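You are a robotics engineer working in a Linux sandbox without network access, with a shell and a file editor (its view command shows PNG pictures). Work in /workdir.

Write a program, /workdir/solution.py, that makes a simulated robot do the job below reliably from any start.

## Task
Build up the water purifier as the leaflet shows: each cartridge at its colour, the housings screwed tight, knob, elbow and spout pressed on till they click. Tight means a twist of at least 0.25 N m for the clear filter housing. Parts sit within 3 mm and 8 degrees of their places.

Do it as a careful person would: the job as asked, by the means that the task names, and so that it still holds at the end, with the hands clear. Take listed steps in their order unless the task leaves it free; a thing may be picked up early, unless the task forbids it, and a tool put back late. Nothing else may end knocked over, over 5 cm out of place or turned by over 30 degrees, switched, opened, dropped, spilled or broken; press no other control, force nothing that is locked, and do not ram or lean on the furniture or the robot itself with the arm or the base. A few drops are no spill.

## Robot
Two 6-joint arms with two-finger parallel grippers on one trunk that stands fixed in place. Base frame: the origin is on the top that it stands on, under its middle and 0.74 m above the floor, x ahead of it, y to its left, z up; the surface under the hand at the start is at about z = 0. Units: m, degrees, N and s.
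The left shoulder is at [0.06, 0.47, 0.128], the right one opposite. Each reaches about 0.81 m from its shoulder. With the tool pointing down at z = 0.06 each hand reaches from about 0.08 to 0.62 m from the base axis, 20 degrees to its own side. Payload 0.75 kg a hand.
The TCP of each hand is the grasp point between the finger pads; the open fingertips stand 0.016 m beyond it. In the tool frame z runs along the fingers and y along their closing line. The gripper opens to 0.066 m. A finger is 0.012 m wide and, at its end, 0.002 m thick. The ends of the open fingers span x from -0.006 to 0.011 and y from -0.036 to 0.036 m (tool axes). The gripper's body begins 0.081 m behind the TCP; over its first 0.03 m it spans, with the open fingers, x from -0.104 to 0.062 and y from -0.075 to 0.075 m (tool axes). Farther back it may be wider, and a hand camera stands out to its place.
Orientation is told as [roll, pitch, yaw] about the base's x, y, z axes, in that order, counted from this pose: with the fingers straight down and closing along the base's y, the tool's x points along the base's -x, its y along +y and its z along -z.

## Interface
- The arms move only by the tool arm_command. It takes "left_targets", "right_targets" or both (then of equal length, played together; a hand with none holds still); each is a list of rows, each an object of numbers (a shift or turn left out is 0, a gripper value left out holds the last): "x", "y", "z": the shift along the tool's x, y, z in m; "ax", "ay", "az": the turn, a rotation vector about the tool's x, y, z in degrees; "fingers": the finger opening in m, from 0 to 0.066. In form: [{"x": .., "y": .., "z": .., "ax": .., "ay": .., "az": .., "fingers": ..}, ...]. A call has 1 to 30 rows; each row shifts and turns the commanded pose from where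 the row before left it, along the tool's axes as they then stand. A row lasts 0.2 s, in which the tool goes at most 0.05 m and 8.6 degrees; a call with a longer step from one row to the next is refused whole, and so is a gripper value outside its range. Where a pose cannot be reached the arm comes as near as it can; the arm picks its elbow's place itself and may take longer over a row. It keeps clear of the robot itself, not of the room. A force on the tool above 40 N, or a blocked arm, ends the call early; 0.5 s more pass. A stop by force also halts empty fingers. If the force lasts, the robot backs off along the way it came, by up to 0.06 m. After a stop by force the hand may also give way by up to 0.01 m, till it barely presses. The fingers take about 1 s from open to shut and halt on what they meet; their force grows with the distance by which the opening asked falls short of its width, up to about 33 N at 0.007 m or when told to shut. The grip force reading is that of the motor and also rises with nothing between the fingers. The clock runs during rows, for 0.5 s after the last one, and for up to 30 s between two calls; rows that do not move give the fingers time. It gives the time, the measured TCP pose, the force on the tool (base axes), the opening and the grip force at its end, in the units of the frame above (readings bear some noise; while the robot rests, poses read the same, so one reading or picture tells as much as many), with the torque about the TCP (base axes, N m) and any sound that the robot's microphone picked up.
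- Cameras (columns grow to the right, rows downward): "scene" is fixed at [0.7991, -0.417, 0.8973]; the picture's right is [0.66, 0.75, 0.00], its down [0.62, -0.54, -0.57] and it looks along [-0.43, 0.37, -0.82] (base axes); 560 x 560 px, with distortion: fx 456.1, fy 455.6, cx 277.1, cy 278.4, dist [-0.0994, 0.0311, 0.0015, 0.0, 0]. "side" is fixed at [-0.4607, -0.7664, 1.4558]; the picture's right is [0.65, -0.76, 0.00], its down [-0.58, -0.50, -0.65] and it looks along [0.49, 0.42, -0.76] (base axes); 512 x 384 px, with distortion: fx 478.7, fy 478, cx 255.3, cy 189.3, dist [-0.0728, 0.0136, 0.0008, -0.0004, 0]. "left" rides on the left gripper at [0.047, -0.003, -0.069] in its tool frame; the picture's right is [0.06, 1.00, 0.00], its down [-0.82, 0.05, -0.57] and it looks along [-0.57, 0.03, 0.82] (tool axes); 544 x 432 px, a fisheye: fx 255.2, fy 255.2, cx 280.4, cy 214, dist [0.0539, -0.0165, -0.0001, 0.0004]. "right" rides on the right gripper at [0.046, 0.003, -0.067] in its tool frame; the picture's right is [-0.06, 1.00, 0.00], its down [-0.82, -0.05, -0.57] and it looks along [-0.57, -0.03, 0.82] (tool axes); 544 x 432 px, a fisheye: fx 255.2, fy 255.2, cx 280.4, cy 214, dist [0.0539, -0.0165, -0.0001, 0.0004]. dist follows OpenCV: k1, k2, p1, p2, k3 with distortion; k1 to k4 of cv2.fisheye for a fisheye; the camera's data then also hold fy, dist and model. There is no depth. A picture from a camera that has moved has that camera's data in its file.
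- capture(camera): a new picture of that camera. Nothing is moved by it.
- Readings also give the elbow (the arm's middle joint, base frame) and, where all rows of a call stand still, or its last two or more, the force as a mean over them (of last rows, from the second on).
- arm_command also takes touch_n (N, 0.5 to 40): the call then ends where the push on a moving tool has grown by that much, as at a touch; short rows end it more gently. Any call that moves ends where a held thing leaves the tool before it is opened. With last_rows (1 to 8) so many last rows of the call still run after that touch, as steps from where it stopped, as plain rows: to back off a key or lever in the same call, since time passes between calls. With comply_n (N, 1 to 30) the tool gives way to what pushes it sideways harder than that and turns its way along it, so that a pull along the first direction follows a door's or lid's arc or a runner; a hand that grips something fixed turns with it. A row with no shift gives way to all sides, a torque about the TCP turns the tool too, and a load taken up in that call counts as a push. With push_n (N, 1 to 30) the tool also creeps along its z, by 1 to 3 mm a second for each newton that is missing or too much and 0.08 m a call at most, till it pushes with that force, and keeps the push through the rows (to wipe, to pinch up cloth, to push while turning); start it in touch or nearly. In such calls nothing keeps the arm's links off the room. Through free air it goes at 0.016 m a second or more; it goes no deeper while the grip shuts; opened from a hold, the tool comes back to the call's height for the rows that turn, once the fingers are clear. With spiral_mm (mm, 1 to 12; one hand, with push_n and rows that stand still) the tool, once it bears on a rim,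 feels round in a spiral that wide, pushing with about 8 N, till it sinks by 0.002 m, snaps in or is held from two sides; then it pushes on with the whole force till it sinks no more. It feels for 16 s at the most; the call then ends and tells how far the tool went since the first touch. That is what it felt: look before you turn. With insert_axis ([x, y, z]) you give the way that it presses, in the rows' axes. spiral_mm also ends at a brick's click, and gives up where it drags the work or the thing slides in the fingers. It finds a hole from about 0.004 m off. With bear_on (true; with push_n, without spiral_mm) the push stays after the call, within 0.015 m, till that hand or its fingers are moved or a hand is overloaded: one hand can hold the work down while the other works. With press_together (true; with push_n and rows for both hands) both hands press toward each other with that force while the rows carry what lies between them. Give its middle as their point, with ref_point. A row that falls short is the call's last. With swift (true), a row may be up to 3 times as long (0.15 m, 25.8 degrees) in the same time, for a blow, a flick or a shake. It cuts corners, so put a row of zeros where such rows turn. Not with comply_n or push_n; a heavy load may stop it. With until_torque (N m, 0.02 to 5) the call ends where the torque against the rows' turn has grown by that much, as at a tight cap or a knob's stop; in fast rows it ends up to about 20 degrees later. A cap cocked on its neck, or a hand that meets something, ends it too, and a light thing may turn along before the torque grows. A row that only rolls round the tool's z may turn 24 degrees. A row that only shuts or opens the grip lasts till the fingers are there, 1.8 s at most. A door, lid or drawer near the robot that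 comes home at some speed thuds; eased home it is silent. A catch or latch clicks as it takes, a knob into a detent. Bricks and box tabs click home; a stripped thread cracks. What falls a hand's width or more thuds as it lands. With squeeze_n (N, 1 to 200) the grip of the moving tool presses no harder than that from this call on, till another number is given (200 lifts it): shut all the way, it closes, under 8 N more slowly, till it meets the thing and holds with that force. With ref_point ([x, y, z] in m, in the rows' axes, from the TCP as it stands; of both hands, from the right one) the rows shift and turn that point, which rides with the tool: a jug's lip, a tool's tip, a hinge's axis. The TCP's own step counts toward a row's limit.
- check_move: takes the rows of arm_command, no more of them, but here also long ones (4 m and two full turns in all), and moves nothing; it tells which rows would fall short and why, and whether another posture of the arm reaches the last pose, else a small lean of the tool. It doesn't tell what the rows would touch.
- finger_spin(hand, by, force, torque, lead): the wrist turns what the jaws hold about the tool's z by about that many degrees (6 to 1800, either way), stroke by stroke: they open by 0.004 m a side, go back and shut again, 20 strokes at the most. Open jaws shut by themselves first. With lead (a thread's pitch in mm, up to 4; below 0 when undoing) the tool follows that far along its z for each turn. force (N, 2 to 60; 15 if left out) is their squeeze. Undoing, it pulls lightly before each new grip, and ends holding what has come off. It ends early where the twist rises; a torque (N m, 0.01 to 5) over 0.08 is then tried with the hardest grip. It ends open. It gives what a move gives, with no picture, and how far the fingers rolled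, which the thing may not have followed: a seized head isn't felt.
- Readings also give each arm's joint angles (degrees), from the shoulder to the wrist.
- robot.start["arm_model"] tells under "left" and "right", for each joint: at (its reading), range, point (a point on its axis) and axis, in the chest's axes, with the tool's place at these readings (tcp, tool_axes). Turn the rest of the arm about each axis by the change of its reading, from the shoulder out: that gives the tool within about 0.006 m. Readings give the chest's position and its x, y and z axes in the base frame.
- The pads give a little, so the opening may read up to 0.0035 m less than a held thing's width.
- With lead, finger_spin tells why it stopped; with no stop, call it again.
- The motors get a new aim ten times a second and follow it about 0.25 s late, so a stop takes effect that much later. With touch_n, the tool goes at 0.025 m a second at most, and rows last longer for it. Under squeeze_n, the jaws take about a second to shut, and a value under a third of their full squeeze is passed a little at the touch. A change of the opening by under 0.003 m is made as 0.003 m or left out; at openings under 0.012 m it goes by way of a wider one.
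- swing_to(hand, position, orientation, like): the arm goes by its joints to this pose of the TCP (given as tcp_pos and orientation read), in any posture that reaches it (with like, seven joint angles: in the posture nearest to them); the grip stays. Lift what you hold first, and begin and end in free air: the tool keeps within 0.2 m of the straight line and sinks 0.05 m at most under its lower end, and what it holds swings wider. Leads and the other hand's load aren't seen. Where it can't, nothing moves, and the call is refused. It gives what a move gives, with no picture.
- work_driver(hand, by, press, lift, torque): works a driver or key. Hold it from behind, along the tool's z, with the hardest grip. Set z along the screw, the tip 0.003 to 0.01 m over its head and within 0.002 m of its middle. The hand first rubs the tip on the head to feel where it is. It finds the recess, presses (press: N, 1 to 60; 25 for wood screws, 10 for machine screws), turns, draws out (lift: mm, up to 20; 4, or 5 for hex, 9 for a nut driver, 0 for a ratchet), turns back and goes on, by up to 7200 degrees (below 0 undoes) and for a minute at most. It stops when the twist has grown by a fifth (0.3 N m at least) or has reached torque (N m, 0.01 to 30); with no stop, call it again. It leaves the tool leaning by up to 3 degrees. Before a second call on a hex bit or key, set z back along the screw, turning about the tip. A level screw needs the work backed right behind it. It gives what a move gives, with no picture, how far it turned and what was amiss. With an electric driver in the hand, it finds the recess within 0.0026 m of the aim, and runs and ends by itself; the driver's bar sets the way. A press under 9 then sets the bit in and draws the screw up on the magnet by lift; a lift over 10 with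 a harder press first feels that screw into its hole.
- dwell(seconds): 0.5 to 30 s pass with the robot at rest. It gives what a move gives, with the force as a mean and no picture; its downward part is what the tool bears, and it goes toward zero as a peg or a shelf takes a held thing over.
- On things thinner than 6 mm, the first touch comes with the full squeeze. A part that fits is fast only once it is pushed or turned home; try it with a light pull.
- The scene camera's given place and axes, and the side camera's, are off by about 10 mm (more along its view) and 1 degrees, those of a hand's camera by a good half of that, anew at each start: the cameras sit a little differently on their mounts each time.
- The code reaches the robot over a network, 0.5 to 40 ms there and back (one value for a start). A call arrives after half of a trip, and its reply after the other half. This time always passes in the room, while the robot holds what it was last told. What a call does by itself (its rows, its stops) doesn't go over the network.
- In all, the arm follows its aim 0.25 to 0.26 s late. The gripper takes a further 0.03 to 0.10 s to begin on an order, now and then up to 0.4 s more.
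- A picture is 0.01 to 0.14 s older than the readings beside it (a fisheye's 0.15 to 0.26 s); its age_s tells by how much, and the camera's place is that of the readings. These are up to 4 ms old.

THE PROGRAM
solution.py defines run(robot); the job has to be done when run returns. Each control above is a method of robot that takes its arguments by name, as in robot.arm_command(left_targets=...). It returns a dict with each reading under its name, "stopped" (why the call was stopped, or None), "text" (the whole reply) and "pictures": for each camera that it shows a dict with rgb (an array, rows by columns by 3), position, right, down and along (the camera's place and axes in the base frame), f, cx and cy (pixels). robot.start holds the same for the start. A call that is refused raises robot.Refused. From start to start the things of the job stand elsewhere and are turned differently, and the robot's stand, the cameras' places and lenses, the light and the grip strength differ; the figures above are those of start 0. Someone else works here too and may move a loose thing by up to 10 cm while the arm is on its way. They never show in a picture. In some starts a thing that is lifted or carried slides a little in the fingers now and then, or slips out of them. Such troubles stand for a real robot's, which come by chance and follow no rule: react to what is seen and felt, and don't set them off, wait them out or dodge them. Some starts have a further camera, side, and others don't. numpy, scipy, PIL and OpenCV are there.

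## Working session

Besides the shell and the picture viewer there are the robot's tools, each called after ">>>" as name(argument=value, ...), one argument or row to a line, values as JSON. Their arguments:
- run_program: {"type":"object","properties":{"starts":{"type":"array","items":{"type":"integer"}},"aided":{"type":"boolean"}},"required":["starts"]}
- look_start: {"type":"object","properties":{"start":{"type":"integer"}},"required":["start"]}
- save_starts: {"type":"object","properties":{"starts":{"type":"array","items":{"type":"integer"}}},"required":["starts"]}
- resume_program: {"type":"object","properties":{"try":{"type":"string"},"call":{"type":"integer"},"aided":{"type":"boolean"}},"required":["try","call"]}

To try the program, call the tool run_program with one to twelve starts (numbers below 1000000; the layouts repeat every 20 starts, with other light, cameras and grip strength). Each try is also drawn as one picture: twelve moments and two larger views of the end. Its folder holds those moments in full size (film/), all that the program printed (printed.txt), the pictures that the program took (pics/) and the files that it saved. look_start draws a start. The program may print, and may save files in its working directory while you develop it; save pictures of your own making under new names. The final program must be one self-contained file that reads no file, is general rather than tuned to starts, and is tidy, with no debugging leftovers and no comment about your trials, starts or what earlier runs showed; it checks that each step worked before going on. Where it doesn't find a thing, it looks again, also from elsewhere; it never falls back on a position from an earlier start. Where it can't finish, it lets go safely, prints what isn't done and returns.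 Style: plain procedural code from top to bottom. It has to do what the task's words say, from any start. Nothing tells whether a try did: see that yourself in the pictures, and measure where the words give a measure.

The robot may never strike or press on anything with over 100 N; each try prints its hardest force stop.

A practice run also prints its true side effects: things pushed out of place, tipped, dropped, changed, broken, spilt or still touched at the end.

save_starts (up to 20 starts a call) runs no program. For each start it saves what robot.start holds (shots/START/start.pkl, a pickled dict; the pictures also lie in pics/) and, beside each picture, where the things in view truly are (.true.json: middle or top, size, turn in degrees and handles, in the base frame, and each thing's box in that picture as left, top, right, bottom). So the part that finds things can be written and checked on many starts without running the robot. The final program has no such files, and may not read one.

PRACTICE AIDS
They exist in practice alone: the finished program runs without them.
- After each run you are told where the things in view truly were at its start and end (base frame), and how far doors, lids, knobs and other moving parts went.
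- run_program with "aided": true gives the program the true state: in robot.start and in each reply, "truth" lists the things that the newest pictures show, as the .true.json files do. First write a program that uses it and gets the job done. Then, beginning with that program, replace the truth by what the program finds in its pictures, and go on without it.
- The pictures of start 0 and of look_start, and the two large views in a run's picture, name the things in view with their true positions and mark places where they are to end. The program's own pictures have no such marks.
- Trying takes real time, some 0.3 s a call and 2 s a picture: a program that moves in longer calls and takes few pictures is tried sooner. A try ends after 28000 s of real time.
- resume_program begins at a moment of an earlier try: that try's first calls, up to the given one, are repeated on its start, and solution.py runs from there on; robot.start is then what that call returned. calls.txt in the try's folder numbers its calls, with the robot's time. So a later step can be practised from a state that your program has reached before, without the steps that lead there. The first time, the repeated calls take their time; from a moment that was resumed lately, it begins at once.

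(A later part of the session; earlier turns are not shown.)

```bash
cd /workdir && cat src/e_room.py src/f_plan.py
```

```text
# ---------------------------------------------------------------- keeping clear

def box_points(*ranges):
    grid = np.stack(np.meshgrid(*(np.linspace(low, high, int((high - low) / 0.014) + 2) for low, high in ranges)), -1).reshape(-1, 3)
    return grid[np.any((grid == grid.min(0)) | (grid == grid.max(0)), 1)]


# Points on the gripper's rail, its camera, the block opposite and the wrist.
HAND_BODY = np.concatenate([box_points((-0.035, 0.028), (-0.075, 0.075), (-0.105, -0.081)),
                            box_points((0.035, 0.062), (-0.01, 0.01), (-0.095, -0.072)),
                            box_points((-0.104, -0.06), (-0.025, 0.025), (-0.135, -0.081)),
                            *(circle(0.042, 13) + depth * UP for depth in np.arange(-0.12, -0.25, -0.02))])
FIXTURES = [upright(0, 0.8, 0.045, None)] + [upright(0, top, radius, None, *SHOULDER[hand][:2])
                                             for hand in HANDS for top, radius in ((0.025, 0.1), (0.15, 0.075))]
FLAT_RING = [upright(-RING_WALL, RING_WALL, RING_RADIUS + RING_WALL, None)]
RACK = [((-0.032, y, -0.005), (0.032, y, -0.005), 0.003, None) for y in (-0.009, 0.009)]
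CRUISE = 0.17    # nothing on the table but the leaflet is as high


@functools.lru_cache(None)
def finger_points(gap):
    return np.array([(x, side * y, z) for z in (FINGERTIP, 0.011, 0.004, -0.006, -0.02, -0.035, -0.05, -0.065)
                     for xs, ys in [finger_section(z, gap)] for x in np.linspace(*xs, 3) for y in ys for side in (-1, 1)])


def hand_points(hand):
    """Points on the hand and on what it holds, in the tool's frame."""
    points = [HAND_BODY, finger_points(round(finger_gap(hand), 3))]
    if hand in world["held"]:
        load = world["held"][hand]
        points += [carry(load["in_hand"], end + circle(radius, 9)) for *ends, radius, _ in SHAPES[load["kind"]] for end in ends]
    return np.concatenate(points)


def obstacles(without=None):
    groups = [solids(FIXTURES, np.eye(4)), solids(shape_of("base"), world["base"])]
    for thing in world["things"]:
        if thing is not without:
            groups.append(solids(FLAT_RING if thing["kind"] == "ring" else SHAPES[thing["kind"]], thing["pose"]))
        if thing.get("racked"):
            groups.append(solids(RACK, thing["pose"]))
    return joined(groups)


def clearance(points, group):
    """How far the points keep from the solids, the base's slab and the leaflet, up to 0.04 m."""
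    near = distances(points[::11], group).min(0) < 0.06
    apart = distances(points, {key: values[near] for key, values in group.items()}).min(initial=0.04)
    over_slab = length(np.maximum(np.abs(carry(invert(world["base"]), points)) - SLAB, 0)).min()
    return min(apart, over_slab, leaflet_distance(points).min() - 0.004)


# ---------------------------------------------------------------- travelling

def nearest_hand(point):
    return min(HANDS, key=lambda hand: length(point - SHOULDER[hand]))


def aloft(hand, q, level):
    """The joint angles after the hand has risen above the level: straight up while it can, then from the shoulder."""
    points = hand_points(hand)
    for _ in range(60):
        pose = pose_at(hand, q)
        if carry(pose, points)[:, 2].min() >= level:
            break
        higher = easy_joints(hand, shifted(pose, 0.005 * UP))
        q = higher if higher is not None and np.abs(higher - q).max() < 10 else q - [0, 1, 0, 0, 0, 0]
    return q


def way_is_free(hand, start, end, level, group):
    clouds = [carry(pose_at(hand, q), hand_points(hand)) for q in np.linspace(start, end, int(np.abs(end - start).max() / 5) + 2)]
    gaps = [clearance(cloud, group) for cloud in clouds]
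    return min(cloud[:, 2].min() for cloud in clouds) > level and min(gaps) > min(0.025, 0.8 * gaps[0], 0.8 * gaps[-1])


def travel(hand, goal):
    """Goes to a pose in free air, if it is far then over everything on the table."""
    start, end, group = joints(hand), joints_for(hand, goal), obstacles()
    if end is None:
        raise Trouble(f"the {hand} hand does not reach there")
    low = min(carry(pose, hand_points(hand))[:, 2].min() for pose in (tool(hand), goal))
    if length(tool(hand)[:3, 3] - goal[:3, 3]) < 0.15 and way_is_free(hand, start, end, low - 0.012, group):
        return swing(hand, end)
    for level, detour in itertools.product(CRUISE + np.array([0.005, 0.04, 0.08]), ([], [parking(hand)])):
        stops = [aloft(hand, start, level), *detour, aloft(hand, end, level)]
        if all(way_is_free(hand, a, b, CRUISE - 0.01, group) for a, b in zip(stops, stops[1:])):
            break
    else:
        raise Trouble(f"there is no free way for the {hand} hand")
    for before, q in zip([start, *stops], [*stops, end]):
        if np.abs(q - before).max() > 0.5:
            swing(hand, q)


def overhead(hand, turn, reach, height, tilt=0):
    """A pose over the table, so far from the shoulder and turned so far toward the other arm."""
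    point = SHOULDER[hand] * [1, 1, 0] + about_z(turn if hand == "right" else -turn) @ [reach, 0, height]
    return frame(point, leaning(hand, point, tilt))


def parking(hand):
    return joints_for(hand, overhead(hand, 15, 0.25, 0.28))


def park(hand):
    if np.abs(joints(hand) - parking(hand)).max() > 3:
        travel(hand, pose_at(hand, parking(hand)))


def give_way_to(hand):
    """Parks the other hand."""
    park(HANDS[1 - HANDS.index(hand)])


def rise(hand, height):
    start = joints(hand)
    lowest = carry(tool(hand), hand_points(hand))[:, 2].min()
    glide({hand: pose_at(hand, aloft(hand, start, lowest + height))}, 0.012)


# ---------------------------------------------------------------- looking around

# Poses for a look over the whole table, and other ones for a second look.
ROUNDS = [[(-5, 0.24, 0.28, 0), (-3, 0.38, 0.28, -5), (20, 0.41, 0.28, -5), (20, 0.30, 0.28, 0), (45, 0.26, 0.28, 0),
           (42, 0.42, 0.28, -3), (62, 0.43, 0.28, 0), (78, 0.32, 0.28, 0)],
          [(-25, 0.3, 0.25, -8), (-10, 0.45, 0.23, -12), (5, 0.22, 0.24, -22), (10, 0.34, 0.21, -8), (30, 0.44, 0.22, -10),
           (35, 0.33, 0.21, -8), (50, 0.22, 0.24, -22), (52, 0.5, 0.22, -8), (72, 0.42, 0.22, -10)]]


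def survey(number):
    views = []
    for hand in HANDS:
        give_way_to(hand)
        grip(WIDE_OPEN, hand)
        for place in ROUNDS[number % len(ROUNDS)]:
            travel(hand, overhead(hand, *place))
            views.append(look(hand))
    return views


def viewpoints(hand, point, near, far, lowest):
    """Joint angles at which the camera has a free look at the point from such a distance."""
    chance, group, found = np.random.default_rng(len(world["decoys"])), obstacles(), []
    for _ in range(700):
        axes = leaning(hand, point, *chance.uniform([-35, -180, -70], [45, 180, 70]))
        sight = unit(np.array([-0.15, chance.uniform(-0.3, 0.3), 1])) * chance.uniform(near, far)
        pose = frame(point - axes @ (sight + world["mount"][hand][:3, 3]), axes)
        q = easy_joints(hand, pose)
        if q is not None and q[4] > 25 and abs(q[3]) < 70:
            points = carry(pose, hand_points(hand))
            if points[:, 2].min() > lowest and clearance(points, group) > 0.025:
                found.append(q)
    if not found:
        raise Trouble(f"the {hand} hand has no way to look there")
    return np.array(found)


def calibrate_on_base(count):
    """Each hand looks at the base from postures that differ as much as may be."""
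    world["stands"].append(world["base"])
    views = []
    for hand in HANDS:
        give_way_to(hand)
        postures = viewpoints(hand, carry(world["base"], [0, 0, 0.04]), 0.2, 0.33, CRUISE + 0.01)
        weighed, chosen = postures * [3, 2, 2, 1.5, 1.5, 0.35], [int(np.argmax(postures[:, 5]))]
        while len(chosen) < count:
            chosen.append(int(np.argmax(np.min(length(weighed[:, None] - weighed[chosen]), 1))))
        for q in sorted(postures[chosen], key=lambda q: q[5]):
            travel(hand, pose_at(hand, q))
            views.append(look(hand))
            sight_base(views[-1])
    for hand in HANDS:
        if sum(seen["view"]["hand"] == hand and seen["stand"] == len(world["stands"]) - 1 for seen in world["sightings"]) < count / 2:
            raise Trouble("the base does not show where it was seen")
    calibrate()
    return views


def close_views(point, top, others):
    """Two close looks at a point from different sides."""
    hand = nearest_hand(point)
    give_way_to(hand)
    postures, views = viewpoints(hand, point, 0.16, 0.25, max(0.1, top + 0.03)), []
    eyes = np.array([(pose_at(hand, q) @ world["mount"][hand])[:3, 3] for q in postures])
    sights = unit(eyes - point)
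    costs = 12 * length(eyes - point) + 3 * (1 - sights[:, 2]) + 3 * np.isfinite(ray_hits(point + 0.005 * UP, sights, others).min(1))
    for _ in range(2):
        best = np.argmin(costs + length((postures - joints(hand)) * [1, 1, 1, 1, 1, 0.5]) / 120)
        travel(hand, pose_at(hand, postures[best]))
        views.append(look(hand))
        costs += 4 * ramp(sights @ sights[best], 0.8, 0.95)
    return views


def extent(thing):
    """The heights of a thing's lowest and highest points."""
    own = solids(SHAPES[thing["kind"]], thing["pose"])
    ends = np.stack([own["start"][:, 2], own["start"][:, 2] + own["axis"][:, 2] * own["length"]])
    bulge = own["radius"] * length(own["axis"][:, :2])
    return (ends - bulge).min(), (ends + bulge).max()


def rack_bearing(views, pose):
    """The direction of the bars under a ring, or None if there are none."""
    cells = np.dstack([*np.mgrid[-0.015:0.0151:0.001, -0.015:0.0151:0.001], np.full((31, 31), -0.003)]) + pose[:3, 3]
    along_x, along_y = np.gradient(np.mean([sample(contrast_map(view, "green"), project(view["lens"], eye_pose(view), cells))
                                            for view in views], 0))
    stripes = np.mean((along_x + 1j * along_y) ** 2)
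    return np.degrees(np.angle(stripes)) / 2 + 90 if abs(stripes) > 15 else None


def examine(thing):
    """Finds out from near by how a thing lies. It may have been moved since it was seen."""
    kind, others = thing["kind"], all_but(thing)
    for _ in range(3):
        centre = centre_of(thing)
        views = close_views(centre, extent(thing)[1], others)
        sheet = chart(views, area_around(centre, 0.14))
        found = [{"pose": thing["pose"], "merit": 0.6}]
        for floor in {TRAY_TOP, floor_under(centre)}:
            found += sorted(candidates(sheet, kind, 1, others, floor), key=lambda option: -option["merit"])[:4]
        found = [{**fit(kind, option["pose"], views, [0.004] * 3 + [8] * 3, (5, 3, 2, 2), others), "merit": option["merit"]}
                 for option in found]
        best = max(found, key=lambda option: option["share"] ** 3 * option["merit"] ** 0.3 * min(1, option["support"] / 40)
                   / (1 + length(option["pivot"] - centre) / 0.3))
        if best["share"] < LEAST_SHARE.get(kind, 0.6):
            break
        thing.update(pose=best["pose"], share=best["share"])
        if length(best["pivot"] - centre) < 0.04:
            bars = rack_bearing(views, thing["pose"]) if kind == "ring" else None
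            thing["racked"] = bars is not None
            if thing["racked"]:
                thing["pose"] = thing["pose"] @ flat_pose(0, 0, bars - bearing(thing["pose"][:, 0]))
            return True
    return False


def locate(kind):
    """A loose thing of this kind, examined. Where none is known, the table is searched again."""
    for number in range(7):
        known = [thing for thing in world["things"] if thing["kind"] == kind]
        if not known:
            search(survey(number + 1))
            continue
        thing = max(known, key=lambda thing: (-thing.get("failures", 0), thing["merit"]))
        if examine(thing):
            return thing
        forget(thing)
        world["decoys"].append((kind, centre_of(thing)))
    raise Trouble("it is not to be found")


def forget(thing):
    world["things"] = [other for other in world["things"] if other is not thing]


# ---------------------------------------------------------------- planning grasps

def fan(point, width, angles, closing=0, depth=0.006, cost=0.0):
    """Grasps of a point with the fingers slanted by these angles about their closing line; a low camera is preferred."""
    slants = [about_z(closing) @ about_y(-angle) @ about_z(roll) @ FINGERS_DOWN for angle in angles for roll in (0, 180)]
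    return [{"pose": frame(point - axes @ (0.003, 0, depth), axes), "point": np.array(point, float), "width": width,
             "cost": cost + 0.5 * max(0, axes[2, 0])} for axes in slants]


GRASPS = {
    "ring": fan((0, -RING_RADIUS, 0), 0.0044, (-20, 0, 20), depth=0.012) + fan((0, -RING_RADIUS, 0), 0.0044, (0,), depth=0.0145, cost=1),
    "stopper": fan((0, 0, 0.0135), 0.032, range(0, 181, 15), depth=0.008),
    "housing": fan((0, 0, 0.082), 0.056, range(0, 76, 15)) + fan((0, 0, 0.06), 0.056, range(45, 151, 15), cost=0.2),
    "knob": fan((0, 0, 0.014), 0.028, range(0, 136, 15)),
    "elbow": fan((0, 0, 0.027), 0.018, range(-120, 121, 15), 90)
    + fan((0, -0.0095, 0.0265), 0.039, range(-120, 121, 15), depth=0.01, cost=0.3)
    + fan((0, -0.0095, 0.0265), 0.039, range(-75, 76, 15), depth=0.0135, cost=0.8),
    "spout": fan((0, 0, 0.09), 0.009, range(-45, 46, 15), 90, cost=0.3) + fan((0, 0, 0.06), 0.009, range(-60, 61, 15), 90)
    + fan((0, 0, 0.055), 0.009, range(-105, 106, 15), depth=0.012, cost=0.8),
    **{colour: fan((0, 0, 0.062), 0.038, range(0, 76, 15)) + fan((0, 0, 0.048), 0.038, range(45, 106, 15), cost=0.2)
       for colour in CARTRIDGES},
}
ROUND = ("ring", "stopper", "housing", "knob", *CARTRIDGES)
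STOP_COST = 3.0


def turns_of(pose, step=15):
    return [pose @ flat_pose(0, 0, angle) for angle in range(0, 360, step)]


def equal_poses(kind, pose):
    """A round thing is the same however it is turned about its axis."""
    if kind not in ROUND:
        return [pose]
    across = np.cross(UP, pose[:3, 2])
    level = bearing(across @ pose[:3, :3]) - 90 if length(across) > 0.15 else 0
    return turns_of(pose @ flat_pose(0, 0, level))


def posture_cost(hand, pose, lift):
    """How awkward a pose of the tool is for the arm, which must also reach above it."""
    tilt = np.degrees(np.arccos(np.clip(-pose[2, 2], -1, 1)))
    q = easy_joints(hand, pose) if tilt < 72 and abs(pose[2, 1]) < 0.45 else None
    if q is None or easy_joints(hand, shifted(pose, lift * UP)) is None:
        return np.inf
    return (tilt / 60) ** 2 + (q[3] / 110) ** 2 + (q[5] / 260) ** 2 + ramp(q[4], 30, 14) + 0.5 * ramp(q[2], 45, 27)


def crowding_cost(pose, gap, lift, group, floor=TRAY_TOP, own=None):
    """How near the hand comes to anything on its way straight down to a pose."""
    fingers = carry(pose, finger_points(round(gap, 3)))
    points = np.concatenate([carry(pose, HAND_BODY), fingers])
    if points[:len(HAND_BODY), 2].min() < floor + 0.012 or fingers[:, 2].min() < floor - 0.001:
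        return np.inf
    points = np.concatenate([points, fingers + 0.012 * UP, points + lift / 2 * UP, points + lift * UP])
    free = clearance(points, group)
    if free < 0.0005 or (own is not None and distances(points, own).min() < 0.002):
        return np.inf
    return 0.005 / (free + 0.001) + max(0, floor + 0.003 - fingers[:, 2].min()) / 0.002


def easiest(hand, poses, gap, lift, group, floor=TRAY_TOP, owns=None):
    """The cost and the number of the best among poses of the tool."""
    best = np.inf, 0
    for cost, number in sorted((posture_cost(hand, pose, lift), number) for number, pose in enumerate(poses)):
        if cost + 0.2 >= best[0]:
            break
        best = min(best, (cost + crowding_cost(poses[number], gap, lift, group, floor, owns and owns[number]), number))
    return best


def opening_for(grasp):
    return min(WIDE_OPEN, grasp["width"] + (0.016 if grasp["width"] > 0.006 else 0.01))


def holds(kind, place, group):
    """Adds to a place what each grasp of each hand costs there, and the thing's pose for it."""
    table = np.full((len(HANDS), len(GRASPS[kind]), 2), np.inf)
    owns, first = [solids(SHAPES[kind], pose) for pose in place["poses"]], place["poses"][0]
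    top = extent({"kind": kind, "pose": first})[1]
    for (side, hand), (number, grasp) in itertools.product(enumerate(HANDS), enumerate(GRASPS[kind])):
        if length(first[:2, 3] - SHOULDER[hand][:2]) < 0.76:
            lift = max(place["entry"], top - carry(first, grasp["point"])[2]) + 0.025
            table[side, number] = easiest(hand, [pose @ grasp["pose"] for pose in place["poses"]], opening_for(grasp),
                                          lift, group, place.get("floor", TRAY_TOP), owns)
    return {**place, "costs": table[..., 0] + [grasp["cost"] / 2 for grasp in GRASPS[kind]], "choices": table[..., 1]}


def free_spots(group):
    """For each hand, and for both, a place on the table that is bare and far from other things."""
    sheet, spots = world["sheet"], []
    bare = cv2.erode(layer(sheet, "plain", 0.002)[0], cv2.getStructuringElement(cv2.MORPH_ELLIPSE, (37, 37)))[::5, ::5].ravel()
    cells = np.column_stack([sheet["cells"][::5, ::5].reshape(-1, 2), np.full(len(bare), 0.02)])
    over_slab = length(np.maximum(np.abs(carry(invert(world["base"]), cells)) - SLAB, 0))
    space = np.minimum.reduce([distances(cells, group).min(1), over_slab, leaflet_distance(cells)])
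    for wish in (0.36, 0.34), (0.36, -0.34), (0.4, 0):
        score = np.minimum(space, 0.1) + 0.1 * np.minimum(bare, 0.7) - 0.35 * length(cells[:, :2] - wish) - (space < 0.04)
        spots.append(cells[np.argmax(score)] * [1, 1, 0] + TRAY_TOP * UP)
    return spots


def stopping_places(kind, group):
    """Where a thing can be put down between two grasps."""
    places = []
    for spot, (axes, height, _, _) in itertools.product(free_spots(group), RESTING[kind]):
        for yaw in range(0, 360, 30 if axes[2, 2] < 0.5 else 360):
            pose = frame(spot + height * UP, about_z(yaw) @ axes)
            places.append({"poses": equal_poses(kind, shifted(pose, -(pose[:3, :3] @ middle_of(kind)) * [1, 1, 0])), "entry": 0.01})
    if kind in ("elbow", "spout"):
        ports = [frame([*port, PLUG_SEAT + 0.003]) for port in ((INLET, OUTLET) if kind == "elbow" else (OUTLET,))]
        places += [{"poses": [world["base"] @ pose], "entry": 0.013, "on_base": True} for port in ports for pose in turns_of(port, 30)]
    return places


def plan(thing, goal):
    """The first leg of the cheapest way to bring a thing to its goal: hand, grasp, the thing's pose before and after."""
    kind, group = thing["kind"], obstacles(thing)
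    floor = float(np.clip(extent(thing)[0] + 0.001, 0, TRAY_TOP))
    start = holds(kind, {"poses": equal_poses(kind, thing["pose"]), "entry": 0.015, "floor": floor}, group)
    places = [holds(kind, goal, group)]
    if np.min(start["costs"] + places[0]["costs"]) > STOP_COST + 1:
        places += [holds(kind, place, group) for place in stopping_places(kind, group)]
    costs = np.array([place["costs"] for place in places])
    legs, to_go = np.min(costs[:, None] + costs, axis=(2, 3)), np.array([0] + [np.inf] * (len(places) - 1))
    for _ in range(2):
        to_go[1:] = STOP_COST + np.min(legs + to_go, 1)[1:]
    totals = start["costs"] + costs + to_go[:, None, None]
    if not np.isfinite(totals.min()):
        raise Trouble("no hand can take it as it lies")
    where, side, number = np.unravel_index(np.argmin(totals), totals.shape)
    before, after = (place["poses"][int(place["choices"][side, number])] for place in (start, places[where]))
    return {"hand": HANDS[side], "grasp": GRASPS[kind][number], "before": before, "after": after, "final": where == 0,
            "entry": places[where]["entry"], "on_base": "on_base" in places[where], "cost": totals.min()}
```

```bash
cd /workdir && cat src/g_base.py src/h_job.py
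```

```text
# ---------------------------------------------------------------- bringing the base within reach

def refit_base(view, others=None):
    """The base's pose as this view shows it."""
    for guess in (world["base"], slid_into_place(view, "base", world["base"], 40)):
        found = fit("base", guess, [view], [0.005, 0.005, 0.001, 0.3, 0.3, 2], (8, 5, 3, 2, 2), others)
        if found["share"] > 0.6 and found["support"] > 20:
            world["base"] = levelled(found["pose"])
            return found["pose"]
    raise Trouble("the base is not where it was")


def seek_base():
    """Looks where the base should be, and over the whole table if it is not there."""
    hand, middle = nearest_hand(world["base"][:3, 3]), carry(world["base"], [0, 0, 0.04])
    give_way_to(hand)
    postures = viewpoints(hand, middle, 0.25, 0.35, CRUISE + 0.01)
    costs = [length(q - joints(hand)) / 100 - 3 * unit(pose_at(hand, q)[:3, 3] - middle)[2] for q in postures]
    travel(hand, pose_at(hand, postures[np.argmin(costs)]))
    try:
        refit_base(look(hand))
    except Trouble:
        world["base"] = find_base_anywhere()[0]


def find_base_anywhere():
    views = []
    for number in range(len(ROUNDS)):
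        views += survey(number)
        world.setdefault("white", {hand: colour_cast([view for view in views if view["hand"] == hand]) for hand in HANDS})
        found = find_base(views)
        if found is not None:
            return found, views
    raise Trouble("the base is not to be found")


def choose_places():
    """Where the base has room to turn, and where both hands can work on it, its front toward the parts that go there."""
    sheet = world["sheet"]
    cells = np.dstack([sheet["cells"], np.zeros(sheet["cells"].shape[:2])])[::2, ::2].reshape(-1, 3)
    own = np.all(np.abs(carry(invert(world["base"]), cells)) < SLAB + 0.012, 1)
    taken = cells[(layer(sheet, "wood", 0)[1][::2, ::2].ravel() < 0.5) & ~own & (np.abs(cells[:, 1]) < 0.28)]
    fronts = [centre_of(thing)[1] for thing in world["things"] if thing["kind"] in ("housing", "knob", "elbow", "spout")]
    front, back, facing = ("left", "right", 180) if sum(fronts) > 0 else ("right", "left", 0)

    def awkwardness(pose):
        bosses, ports = carry(pose, [(*at, 0) for at in BOSSES])[:, :2], carry(pose, [(*at, 0) for at in (INLET, OUTLET)])[:, :2]
        from_front, from_back = (length(bosses - SHOULDER[hand][:2]) for hand in (front, back))
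        beyond = [np.minimum(from_front, from_back).max() - 0.53, 2 * (0.165 - length(bosses).min()), (from_front.max() - 0.57) / 2,
                  (from_back.max() - 0.56) / 2, (length(ports - SHOULDER[front][:2]).max() - 0.53) / 2]
        covered = np.sum(np.all(np.abs(carry(invert(pose), taken)) < SLAB + 0.008, 1))
        return 100 * np.maximum(beyond, 0).sum() + covered / 80 + abs(pose[1, 0]) + abs(pose[1, 3])

    work = min((flat_pose(x, y, facing + yaw) for x in np.arange(0.23, 0.305, 0.01) for y in np.arange(-0.1, 0.105, 0.01)
                for yaw in range(-15, 16, 5)), key=awkwardness)
    turning = min((np.array([x, y, 0]) for x in np.arange(0.22, 0.345, 0.01) for y in np.arange(-0.1, 0.105, 0.005)),
                  key=lambda spot: np.sum(length(taken - spot) < length(SLAB[:2]) + 0.004) / 500 + length(spot - work[:3, 3]))
    return turning, work


def base_apart(pose, other):
    """About how far the end bosses are from one pose of the base to another."""
    return length(pose[:2, 3] - other[:2, 3]) + 0.09 * np.radians(abs(wrap(bearing(pose[:, 0]) - bearing(other[:, 0]))))


def base_path(turning, work):
    corners = [world["base"], work]
    if angle_between(world["base"][:3, 0], work[:3, 0]) > 25:
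        corners[1:1] = frame(turning, world["base"][:3, :3]), frame(turning, work[:3, :3])
    return [corners[0]] + [blend(a, b, share) for a, b in zip(corners, corners[1:])
                           for share in np.linspace(0, 1, int(base_apart(a, b) / 0.02) + 2)[1:]]


def boss_holds(hand, path):
    """Ways to hold a boss, each with how many poses of the path the arm can follow and what that costs."""
    group, found = obstacles(), []
    for boss, closing, grasp in itertools.product(BOSSES, range(0, 360, 15), fan((0, 0, 0.0385), 0.0466, (15, 30, 45), depth=0.012)):
        hold, costs, roll = flat_pose(*boss, closing) @ grasp["pose"], [], None
        for pose in path:
            cost = posture_cost(hand, pose @ hold, 0.025 if costs else 0.07)
            q = joints_for(hand, pose @ hold)
            if cost > 2.2 or (costs and abs(q[5] - roll) > 90) or clearance(carry(pose @ hold, HAND_BODY), group) < 0.015:
                break
            costs, roll = costs + [cost], q[5]
        if len(costs) > 1:
            found.append({"hold": hold, "boss": boss, "count": len(costs), "cost": np.mean(costs) + grasp["cost"] + 2 * (boss[0] == 0)})
    return found


def plan_drag(path):
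    """A hold for each hand, and the part of the path along which they can take the base."""
    pairs = [pair for pair in itertools.product(*(boss_holds(hand, path) for hand in HANDS)) if pair[0]["boss"] != pair[1]["boss"]]
    for pair in sorted(pairs, key=lambda pair: sum(way["cost"] for way in pair) - 0.5 * min(way["count"] for way in pair)):
        left, right = (carry(way["hold"], HAND_BODY[::3]) for way in pair)
        count = min(way["count"] for way in pair)
        uncrossed = all(carry(pose, left.mean(0))[1] > carry(pose, right.mean(0))[1] for pose in path[:count])
        if uncrossed and length(left[:, None] - right).min() > 0.035:
            return {hand: way["hold"] for hand, way in zip(HANDS, pair)}, path[1:count]
    raise Trouble("the hands cannot take hold of the base")


def drag(holding, path):
    """Both hands take a boss, bear part of the base's weight and slide it along the path."""
    grip(WIDE_OPEN, *HANDS)
    for hand in HANDS:
        above = shifted(world["base"] @ holding[hand], 0.07 * UP)
        aside = shifted(above, 0.08 * unit(SHOULDER[hand] * [1, 1, 0] - above[:3, 3] * [1, 1, 0]) + 0.06 * UP)
        travel(hand, aside if easy_joints(hand, aside) is not None else above)
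    glide({hand: shifted(world["base"] @ holding[hand], 0.06 * UP) for hand in HANDS})
    refit_base(look(HANDS[0]))
    glide({hand: shifted(world["base"] @ holding[hand], 0.025 * UP) for hand in HANDS})
    glide({hand: world["base"] @ holding[hand] for hand in HANDS}, 0.01)
    for hand in HANDS:
        settle(hand, world["base"] @ holding[hand], tolerance=0.002, tries=2)
    grip(0, *HANDS)
    held = {hand: invert(world["base"]) @ tool(hand) for hand in HANDS}
    try:
        if any(abs(finger_gap(hand) - 0.0455) > 0.004 for hand in HANDS):
            raise Trouble("a hand has missed its boss")
        play({hand: [joints_for(hand, shifted(tool(hand), 0.02 * UP))] for hand in HANDS}, 0.005)
        for _ in range(2 * len(path) + 3):
            while len(path) > 1 and base_apart(world["base"], path[0]) < 0.028:
                path = path[1:]
            missing = base_apart(world["base"], path[0])
            if missing < 0.006:
                break
            step = blend(world["base"], path[0], min(1, 0.04 / missing)) @ invert(world["base"])
            goals = {hand: step @ frame(tool(hand)[:3, 3], (world["base"] @ held[hand])[:3, :3]) for hand in HANDS}
            play({hand: [joints_near(hand, goals[hand], joints(hand)) + world["aim"][hand] - joints(hand)] for hand in HANDS}, 0.012)
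            (left, right), (left_now, right_now) = (held[hand][:3, 3] for hand in HANDS), (tool(hand)[:3, 3] for hand in HANDS)
            axes = about_z(bearing(left_now - right_now) - bearing(left - right))
            world["base"] = levelled(frame((left_now + right_now - axes @ (left + right)) / 2, axes))
    finally:
        relax(*HANDS)
        grip(WIDE_OPEN, *HANDS)
        glide({hand: shifted(tool(hand), 0.05 * UP) for hand in HANDS})
        glide({hand: shifted(tool(hand), 0.07 * unit(SHOULDER[hand] * [1, 1, 0] - tool(hand)[:3, 3] * [1, 1, 0]) + 0.04 * UP)
               for hand in HANDS})


def bring_base():
    turning, work = choose_places()
    for _ in range(7):
        if length(world["base"][:2, 3] - work[:2, 3]) < 0.011 and angle_between(world["base"][:3, 0], work[:3, 0]) < 5:
            return
        try:
            drag(*plan_drag(base_path(turning, work)))
        except Trouble as trouble:
            print("moving the base:", trouble)
        seek_base()


# ---------------------------------------------------------------- picking up and putting down

def pick(thing, leg):
    hand, grasp, kind = leg["hand"], leg["grasp"], thing["kind"]
    give_way_to(hand)
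    grip(opening_for(grasp), hand)
    hover = max(0.035, extent(thing)[1] - carry(leg["before"], grasp["point"])[2] + 0.025)
    travel(hand, shifted(leg["before"] @ grasp["pose"], hover * UP))
    found = fit(kind, leg["before"], [look(hand)], [0.002, 0.002, 0.0007, 1, 1, 2], (6, 4, 2, 2), all_but(thing))
    if found["share"] < 0.55 * thing["share"]:
        raise Trouble("it is no longer where it was seen")
    goal = found["pose"] @ grasp["pose"]
    glide({hand: shifted(goal, (hover - 0.012) * UP)})
    settle(hand, shifted(goal, (hover - 0.012) * UP), tolerance=0.0015, tries=2)
    glide({hand: goal}, 0.008)
    settle(hand, goal, tolerance=0.001, tries=3)
    in_hand = invert(tool(hand)) @ found["pose"]
    grip(0, hand)
    closing, point = in_hand[:3, :3] @ grasp["pose"][:3, 1], carry(in_hand, grasp["point"])
    squaring = unit(np.cross(closing, [0, 1, 0])) * angle_between(closing, np.array([0, 1, 0]))
    world["held"][hand] = {"kind": kind, "grasp": grasp, "resting": True, "failures": thing.get("failures", 0),
                           "in_hand": nudged(in_hand, np.array([0, -point[1], 0, *squaring]), point)}
    forget(thing)
    check_hold(hand)
    rise(hand, 0.03)
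    world["held"][hand]["resting"] = False


def still_held(hand):
    width = world["held"][hand]["grasp"]["width"]
    return abs(finger_gap(hand) - width) < min(0.0045, 0.55 * width)


def check_hold(hand):
    if not still_held(hand):
        raise Trouble("it is not between the fingers as it should be")


def load_of(hand):
    load = world["held"][hand]
    return {"kind": load["kind"], "pose": tool(hand) @ load["in_hand"], "merit": 1.0, "failures": load["failures"]}


def refit_load(hand, view):
    """Sees how the held thing sits in the fingers now; it may have slid."""
    load, pose, others = load_of(hand), tool(hand), all_but(None)
    spread = [0.002, 0.001, 0.002, 5, 5, 3] if load["kind"] == "ring" else [0.002, 0.0007, 0.002, 1, 3, 1]
    found = [fit(load["kind"], shifted(load["pose"], -slide * UP), [view], spread, (6, 4, 3, 2), others, pose[:3, :3])
             for slide in (0, 0.005, 0.01)]
    best = found[int(np.argmax([result["share"] - 0.03 * number for number, result in enumerate(found)]))]
    if best["share"] > 0.5 and best["support"] > 12:
        world["held"][hand]["in_hand"] = invert(pose) @ best["pose"]


def foot_of(hand):
    """The held thing's origin, in the tool's frame."""
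    return world["held"][hand]["in_hand"][:3, 3]


def line_up(leg):
    """Brings the held thing to just above its place. Gives the tool's pose for that place."""
    hand, load, place = leg["hand"], world["held"][leg["hand"]], leg["after"]
    seat = invert(world["base"]) @ place
    travel(hand, shifted(place @ invert(load["in_hand"]), (leg["entry"] + 0.022) * UP))
    for number in range(4):
        view = look(hand)
        check_hold(hand)
        refit_load(hand, view)
        if leg["on_base"]:
            place = refit_base(view, solids_of([load_of(hand)])) @ seat
        goal = place @ invert(load["in_hand"])
        above = shifted(goal, (leg["entry"] + 0.005) * UP)
        missing = length(carry(above, foot_of(hand)) - carry(tool(hand), foot_of(hand)))
        if missing > 0.003:
            glide({hand: above}, 0.008)
        settle(hand, above, foot_of(hand))
        if missing < 0.003 or not leg["on_base"]:
            break
    leg["after"] = world["base"] @ seat
    return goal


def height_over(hand, goal):
    return (carry(tool(hand), foot_of(hand)) - carry(goal, foot_of(hand)))[2]


def lower(leg):
    """Lowers the held thing into its place; where it catches on a rim, it feels round for the way in."""
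    hand = leg["hand"]
    for _ in range(3):
        goal = line_up(leg)
        if leg["entry"] > 0.03:
            glide({hand: shifted(goal, 0.007 * UP)}, 0.012)
            settle(hand, shifted(goal, 0.007 * UP), foot_of(hand))
        glide({hand: shifted(goal, -0.001 * UP)}, 0.004)
        if height_over(hand, goal) > 0.005:
            relax(hand)
            command({hand: [{}, {}]}, push_n=8, spiral_mm=4, insert_axis=(-tool(hand)[2, :3]).tolist())
        check_hold(hand)
        if height_over(hand, goal) < 0.005:
            world["held"][hand]["resting"] = True
            return goal
        rise(hand, leg["entry"] + 0.01 - min(height_over(hand, goal), leg["entry"]))
    raise Trouble("it does not go into its place")


def release(hand):
    """Opens the fingers and lifts them clear. Gives the thing as it should now lie."""
    thing, opening = load_of(hand), max(opening_for(world["held"][hand]["grasp"]) - 0.003, finger_gap(hand) + 0.007)
    del world["held"][hand]
    world["things"].append(thing)
    relax(hand)
    grip(opening, hand)
    rise(hand, max(0.03, extent(thing)[1] + 0.015 - carry(tool(hand), hand_points(hand))[:, 2].min()))
    return thing


def put_aside(hand):
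    """Sets the held thing down on a bare spot, turned as it is."""
    spot = min(free_spots(obstacles()), key=lambda spot: length(spot - SHOULDER[hand]))
    load, turn = load_of(hand), bearing(spot - SHOULDER[hand]) - bearing(tool(hand)[:3, 3] - SHOULDER[hand])
    foot = np.append(centre_of(load)[:2], min(extent(load)[0], carry(tool(hand), hand_points(hand))[:, 2].min()))
    goal = frame(spot + 0.002 * UP, about_z(turn)) @ shifted(tool(hand), -foot)
    travel(hand, shifted(goal, 0.03 * UP))
    glide({hand: goal}, 0.006)


def let_go(hand):
    """Leaves the hand empty and clear, whatever state it is in."""
    load = world["held"].get(hand)
    with contextlib.suppress(Trouble):
        if load and not load["resting"] and still_held(hand):
            rise(hand, 0.02)
            put_aside(hand)
    with contextlib.suppress(Trouble):
        if load:
            dropped = not load["resting"] and not still_held(hand)
            thing = release(hand)
            if dropped:
                thing["pose"] = shifted(thing["pose"], (floor_under(centre_of(thing)) - extent(thing)[0]) * UP)
        else:
            relax(hand)
            if world["reply"][hand + "_finger_force"] > 10 and finger_gap(hand) > 0.002:
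                grip(finger_gap(hand) + 0.012, hand)
            rise(hand, 0.04)


def fetch(kind, seats, entry):
    """Picks up a thing of this kind, so held that it can go to one of the seats; on the way it may be put down and taken anew."""
    for _ in range(4):
        thing = locate(kind)
        thing["failures"] = thing.get("failures", 0) + 1
        leg = plan(thing, {"poses": [world["base"] @ seat for seat in seats], "entry": entry, "on_base": True})
        pick(thing, leg)
        if leg["final"]:
            return leg
        lower(leg)
        release(leg["hand"]).update(failures=thing["failures"] - 1, merit=2.0)
    raise Trouble("it cannot be taken the right way round")


# ---------------------------------------------------------------- fitting the parts

def tool_over(point, hands, gap, tilts, rolls):
    """The hand and pose that suit best to bring the fingertips down on a point."""
    options = []
    for hand in hands:
        slants = [leaning(hand, point, tilt, roll) for tilt in tilts for roll in rolls]
        poses = [frame(point - axes @ (0, 0, FINGERTIP), axes) for axes in slants]
        cost, number = easiest(hand, [shifted(pose, 0.004 * UP) for pose in poses], gap, 0.03, obstacles())
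        options.append((cost, hand, poses[number]))
    cost, hand, pose = min(options, key=lambda option: option[0])
    if not np.isfinite(cost):
        raise Trouble("no hand reaches it from above")
    return hand, pose


def fit_ring(seat):
    """The ring is offered aslant, hooked behind the boss, drawn toward the fingers and let fall."""
    wall = np.array([0, -RING_RADIUS, 0])
    offer = frame(wall + [0, 0.003, BOSS_TOP + 0.0055 - seat[2, 3]], spin([-10, 0, 0])) @ frame(-wall)
    leg = fetch("ring", [pose @ offer for pose in turns_of(seat)], 0.018)
    hand, goal = leg["hand"], line_up(leg)
    glide({hand: goal}, 0.004)
    settle(hand, goal, foot_of(hand), tries=2)
    world["held"][hand]["resting"] = True
    glide({hand: shifted(goal, -0.005 * leg["after"][:3, 1] * [1, 1, 0])}, 0.002)
    return hand, release(hand)


def fit_cartridge(colour, seat):
    leg = fetch(colour, turns_of(seat), 0.0135)
    lower(leg)
    return leg["hand"], release(leg["hand"])


def fit_stopper(seat):
    """The stopper is set into the cartridge and pushed home with the shut fingers."""
    leg = fetch("stopper", turns_of(shifted(seat, 0.0045 * UP)), 0.004)
    lower(leg)
    stopper = release(leg["hand"])
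    stopper["pose"] = world["base"] @ seat
    hand, pose = tool_over(carry(stopper["pose"], [0, 0, 0.018]), [leg["hand"]], 0, (0, 10, 20, 30), range(-150, 151, 30))
    goal, tips = shifted(pose, -0.004 * pose[:3, 0]), np.array([0.004, 0, FINGERTIP])
    grip(0, hand)
    travel(hand, shifted(goal, 0.02 * UP))
    glide({hand: shifted(goal, 0.009 * UP)})
    settle(hand, shifted(goal, 0.009 * UP), tips, 0.0015, 2)
    glide({hand: goal}, 0.004)
    for force in (10, 18, 24):
        bear_down(hand, goal, tips, force)
    relax(hand)
    rise(hand, 0.035)
    grip(WIDE_OPEN, hand)
    return hand, stopper


def screw_tight(housing, seat):
    """Turns a housing down from above, stroke by stroke, slowly toward the end, till the wrist feels it tight."""
    turned, tight = 0.0, False
    hand = nearest_hand(centre_of(housing))
    give_way_to(hand)
    grip(WIDE_OPEN, hand)
    for stroke in range(7):
        point = carry(world["base"] @ seat, [0, 0, 0.096 + max(0, THREAD - PITCH * turned / 360)])
        start = frame(point, leaning(hand, point, 0, 150))
        if stroke == 0:
            travel(hand, shifted(start, 0.042 * UP))
            refit_base(look(hand), solids_of([housing]))
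            start[:2, 3] = (world["base"] @ seat)[:2, 3]
            settle(hand, shifted(start, 0.04 * UP), tolerance=0.0015, tries=2)
            glide({hand: start}, 0.008)
        else:
            swing(hand, joints_for(hand, start))
        settle(hand, start, tolerance=0.001, tries=3)
        grip(0, hand)
        if abs(finger_gap(hand) - 0.055) > 0.004:
            raise Trouble("the fingers have missed the housing")
        rate, first = 6 if turned < 750 else 2, joints(hand)[5]
        for _ in range(300 // (25 * rate)):
            tight = bool(command({hand: [{"az": rate, "z": 1.2 * PITCH * rate / 360}] * 25}, until_torque=0.3)["stopped"])
            if tight:
                break
        for _ in range(14 if tight else 0):
            tight = command({hand: [{"az": 1.0}]})[hand + "_wrist_torque"][2] > TIGHT
            if tight:
                break
        turned += wrap(joints(hand)[5] - first - 150) + 150
        swing(hand, joints(hand))
        grip(WIDE_OPEN, hand)
        if tight:
            rise(hand, 0.05)
            return hand
    raise Trouble("the housing does not get tight")


def fit_housing(seat):
    leg = fetch("housing", turns_of(shifted(seat, THREAD * UP)), 0.097)
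    lower(leg)
    housing = release(leg["hand"])
    return screw_tight(housing, seat), housing


def fit_snap(kind, seat):
    """A part that is pressed on till it clicks."""
    offer = shifted(seat, 0.002 * UP)
    leg = fetch(kind, turns_of(offer) if kind in ROUND else [offer], 0.012)
    hand = leg["hand"]
    world["heard"].clear()
    goal = lower(leg)
    for force in (8, 14, 18, 22, 26, 30):
        if clicked():
            break
        bear_down(hand, goal, foot_of(hand), force)
    thing = release(hand)
    if not clicked():
        raise Trouble("it did not click")
    return hand, thing


def clicked():
    return any(word in sound for sound in world["heard"] for word in ("snap", "click"))


def sits_right(kind, pose, seat):
    off = invert(seat) @ pose
    turn = angle_between(off[:3, 2], UP) if kind in ROUND else length(spin_of(off[:3, :3]))
    return length(carry(off, middle_of(kind)) - middle_of(kind)) < 0.0028 and turn < 7


def confirm(hand, thing, seat):
    """Looks whether a part sits in its seat: first from where the hand is, in doubt from two more sides."""
    kind, view = thing["kind"], look(hand)
    thing["pose"] = refit_base(view, solids_of([thing])) @ seat
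    found = fit(kind, thing["pose"], [view], [0.002, 0.002, 0.003, 3, 3, 5], (8, 5, 3, 2), all_but(thing))
    if found["share"] > LEAST_SHARE.get(kind, 0.6) and sits_right(kind, found["pose"], thing["pose"]):
        return
    if not (examine(thing) and sits_right(kind, thing["pose"], world["base"] @ seat)):
        raise Trouble("it does not sit right")


def build_on(name, kind, seat):
    """Fits one part, with further tries where one goes wrong."""
    world["begun"] = kind
    for _ in range(6):
        try:
            if kind in CARTRIDGES:
                hand, thing = fit_cartridge(kind, seat)
            elif kind in ("knob", "elbow", "spout"):
                hand, thing = fit_snap(kind, seat)
            else:
                hand, thing = {"ring": fit_ring, "stopper": fit_stopper, "housing": fit_housing}[kind](seat)
            confirm(hand, thing, seat)
            forget(thing)
            world["wanted"][kind] -= 1
            world["fitted"] += [(*carry(seat, ends), radius, tint if kind == "housing" else None)
                                for *ends, radius, tint in (FLAT_RING if kind == "ring" else SHAPES[kind])]
            return
        except Trouble as trouble:
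            print(f"{name}: {trouble}")
            for hand in HANDS:
                if np.abs(joints(hand) - parking(hand)).max() > 3:
                    let_go(hand)
            with contextlib.suppress(Trouble):
                seek_base()
    raise Trouble("it could not be fitted")


# ---------------------------------------------------------------- the job

PITCH, THREAD, TIGHT = 0.003, 0.010, 0.42    # of a housing: pitch and length of its thread, and the twist at which it is left


def steps(colours):
    """The leaflet's steps: name, kind of part and its seat on the base."""
    def on_bosses(name, kinds, height):
        return [(f"{name} {number + 1}", kind, frame([*boss, height])) for number, (kind, boss) in enumerate(zip(kinds, BOSSES))]

    return (on_bosses("sealing ring", ["ring"] * 3, 0.0322) + on_bosses("cartridge", colours, 0.0445)
            + on_bosses("stopper", ["stopper"] * 3, 0.122) + on_bosses("housing", ["housing"] * 3, 0.034)
            + [("knob", "knob", frame([*STEM, 0.034])), ("elbow", "elbow", frame([*INLET, PLUG_SEAT])),
               ("spout", "spout", frame([*OUTLET, PLUG_SEAT]))])


def begin(robot):
    world.clear()
    world.update(robot=robot, reply=robot.start, calibration={hand: np.zeros(len(CALIBRATION_SPREAD)) for hand in HANDS},
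                 heard=[], held={}, things=[], fitted=[], decoys=[], sightings=[], stands=[], begun=None,
                 base=flat_pose(0.35, 0, 0), leaflet=(0.5, 0),
                 wanted={**dict.fromkeys(POSTURES, 1), "ring": 3, "stopper": 3, "housing": 3})
    world["mount"] = {hand: mount_of(hand, robot.start["pictures"][hand]) for hand in HANDS}
    world["aim"] = {hand: joints(hand) for hand in HANDS}
    for hand in sorted(HANDS, key=lambda hand: -abs(tool(hand)[1, 3])):
        swing(hand, aloft(hand, joints(hand), CRUISE + 0.03))
        swing(hand, parking(hand))


def prepare():
    """Finds the base, calibrates the arms on it, brings it within reach and finds the parts. Gives the labels' colours."""
    for _ in range(3):
        try:
            world["base"], views = find_base_anywhere()
            world["leaflet"] = find_leaflet(views)
            calibrate_on_base(10)
            world["leaflet"] = find_leaflet(views)
            search(views)
            bring_base()
            views = calibrate_on_base(4) + survey(0)
            search(views[8:])
            colours = read_labels(views)
            if colours:
                return colours
        except Trouble as trouble:
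            print("getting ready:", trouble)
    raise Trouble("the base could not be set up")


def run(robot):
    to_do = steps(CARTRIDGES)
    try:
        begin(robot)
        to_do = steps(prepare())
        while to_do:
            build_on(*to_do[0])
            to_do.pop(0)
    except Trouble as trouble:
        print("Stopped:", trouble)
    for hand in HANDS:
        with contextlib.suppress(Trouble):
            park(hand)
    print("Not done: " + ", ".join(name for name, _, _ in to_do) if to_do else "The purifier is built up.")
```

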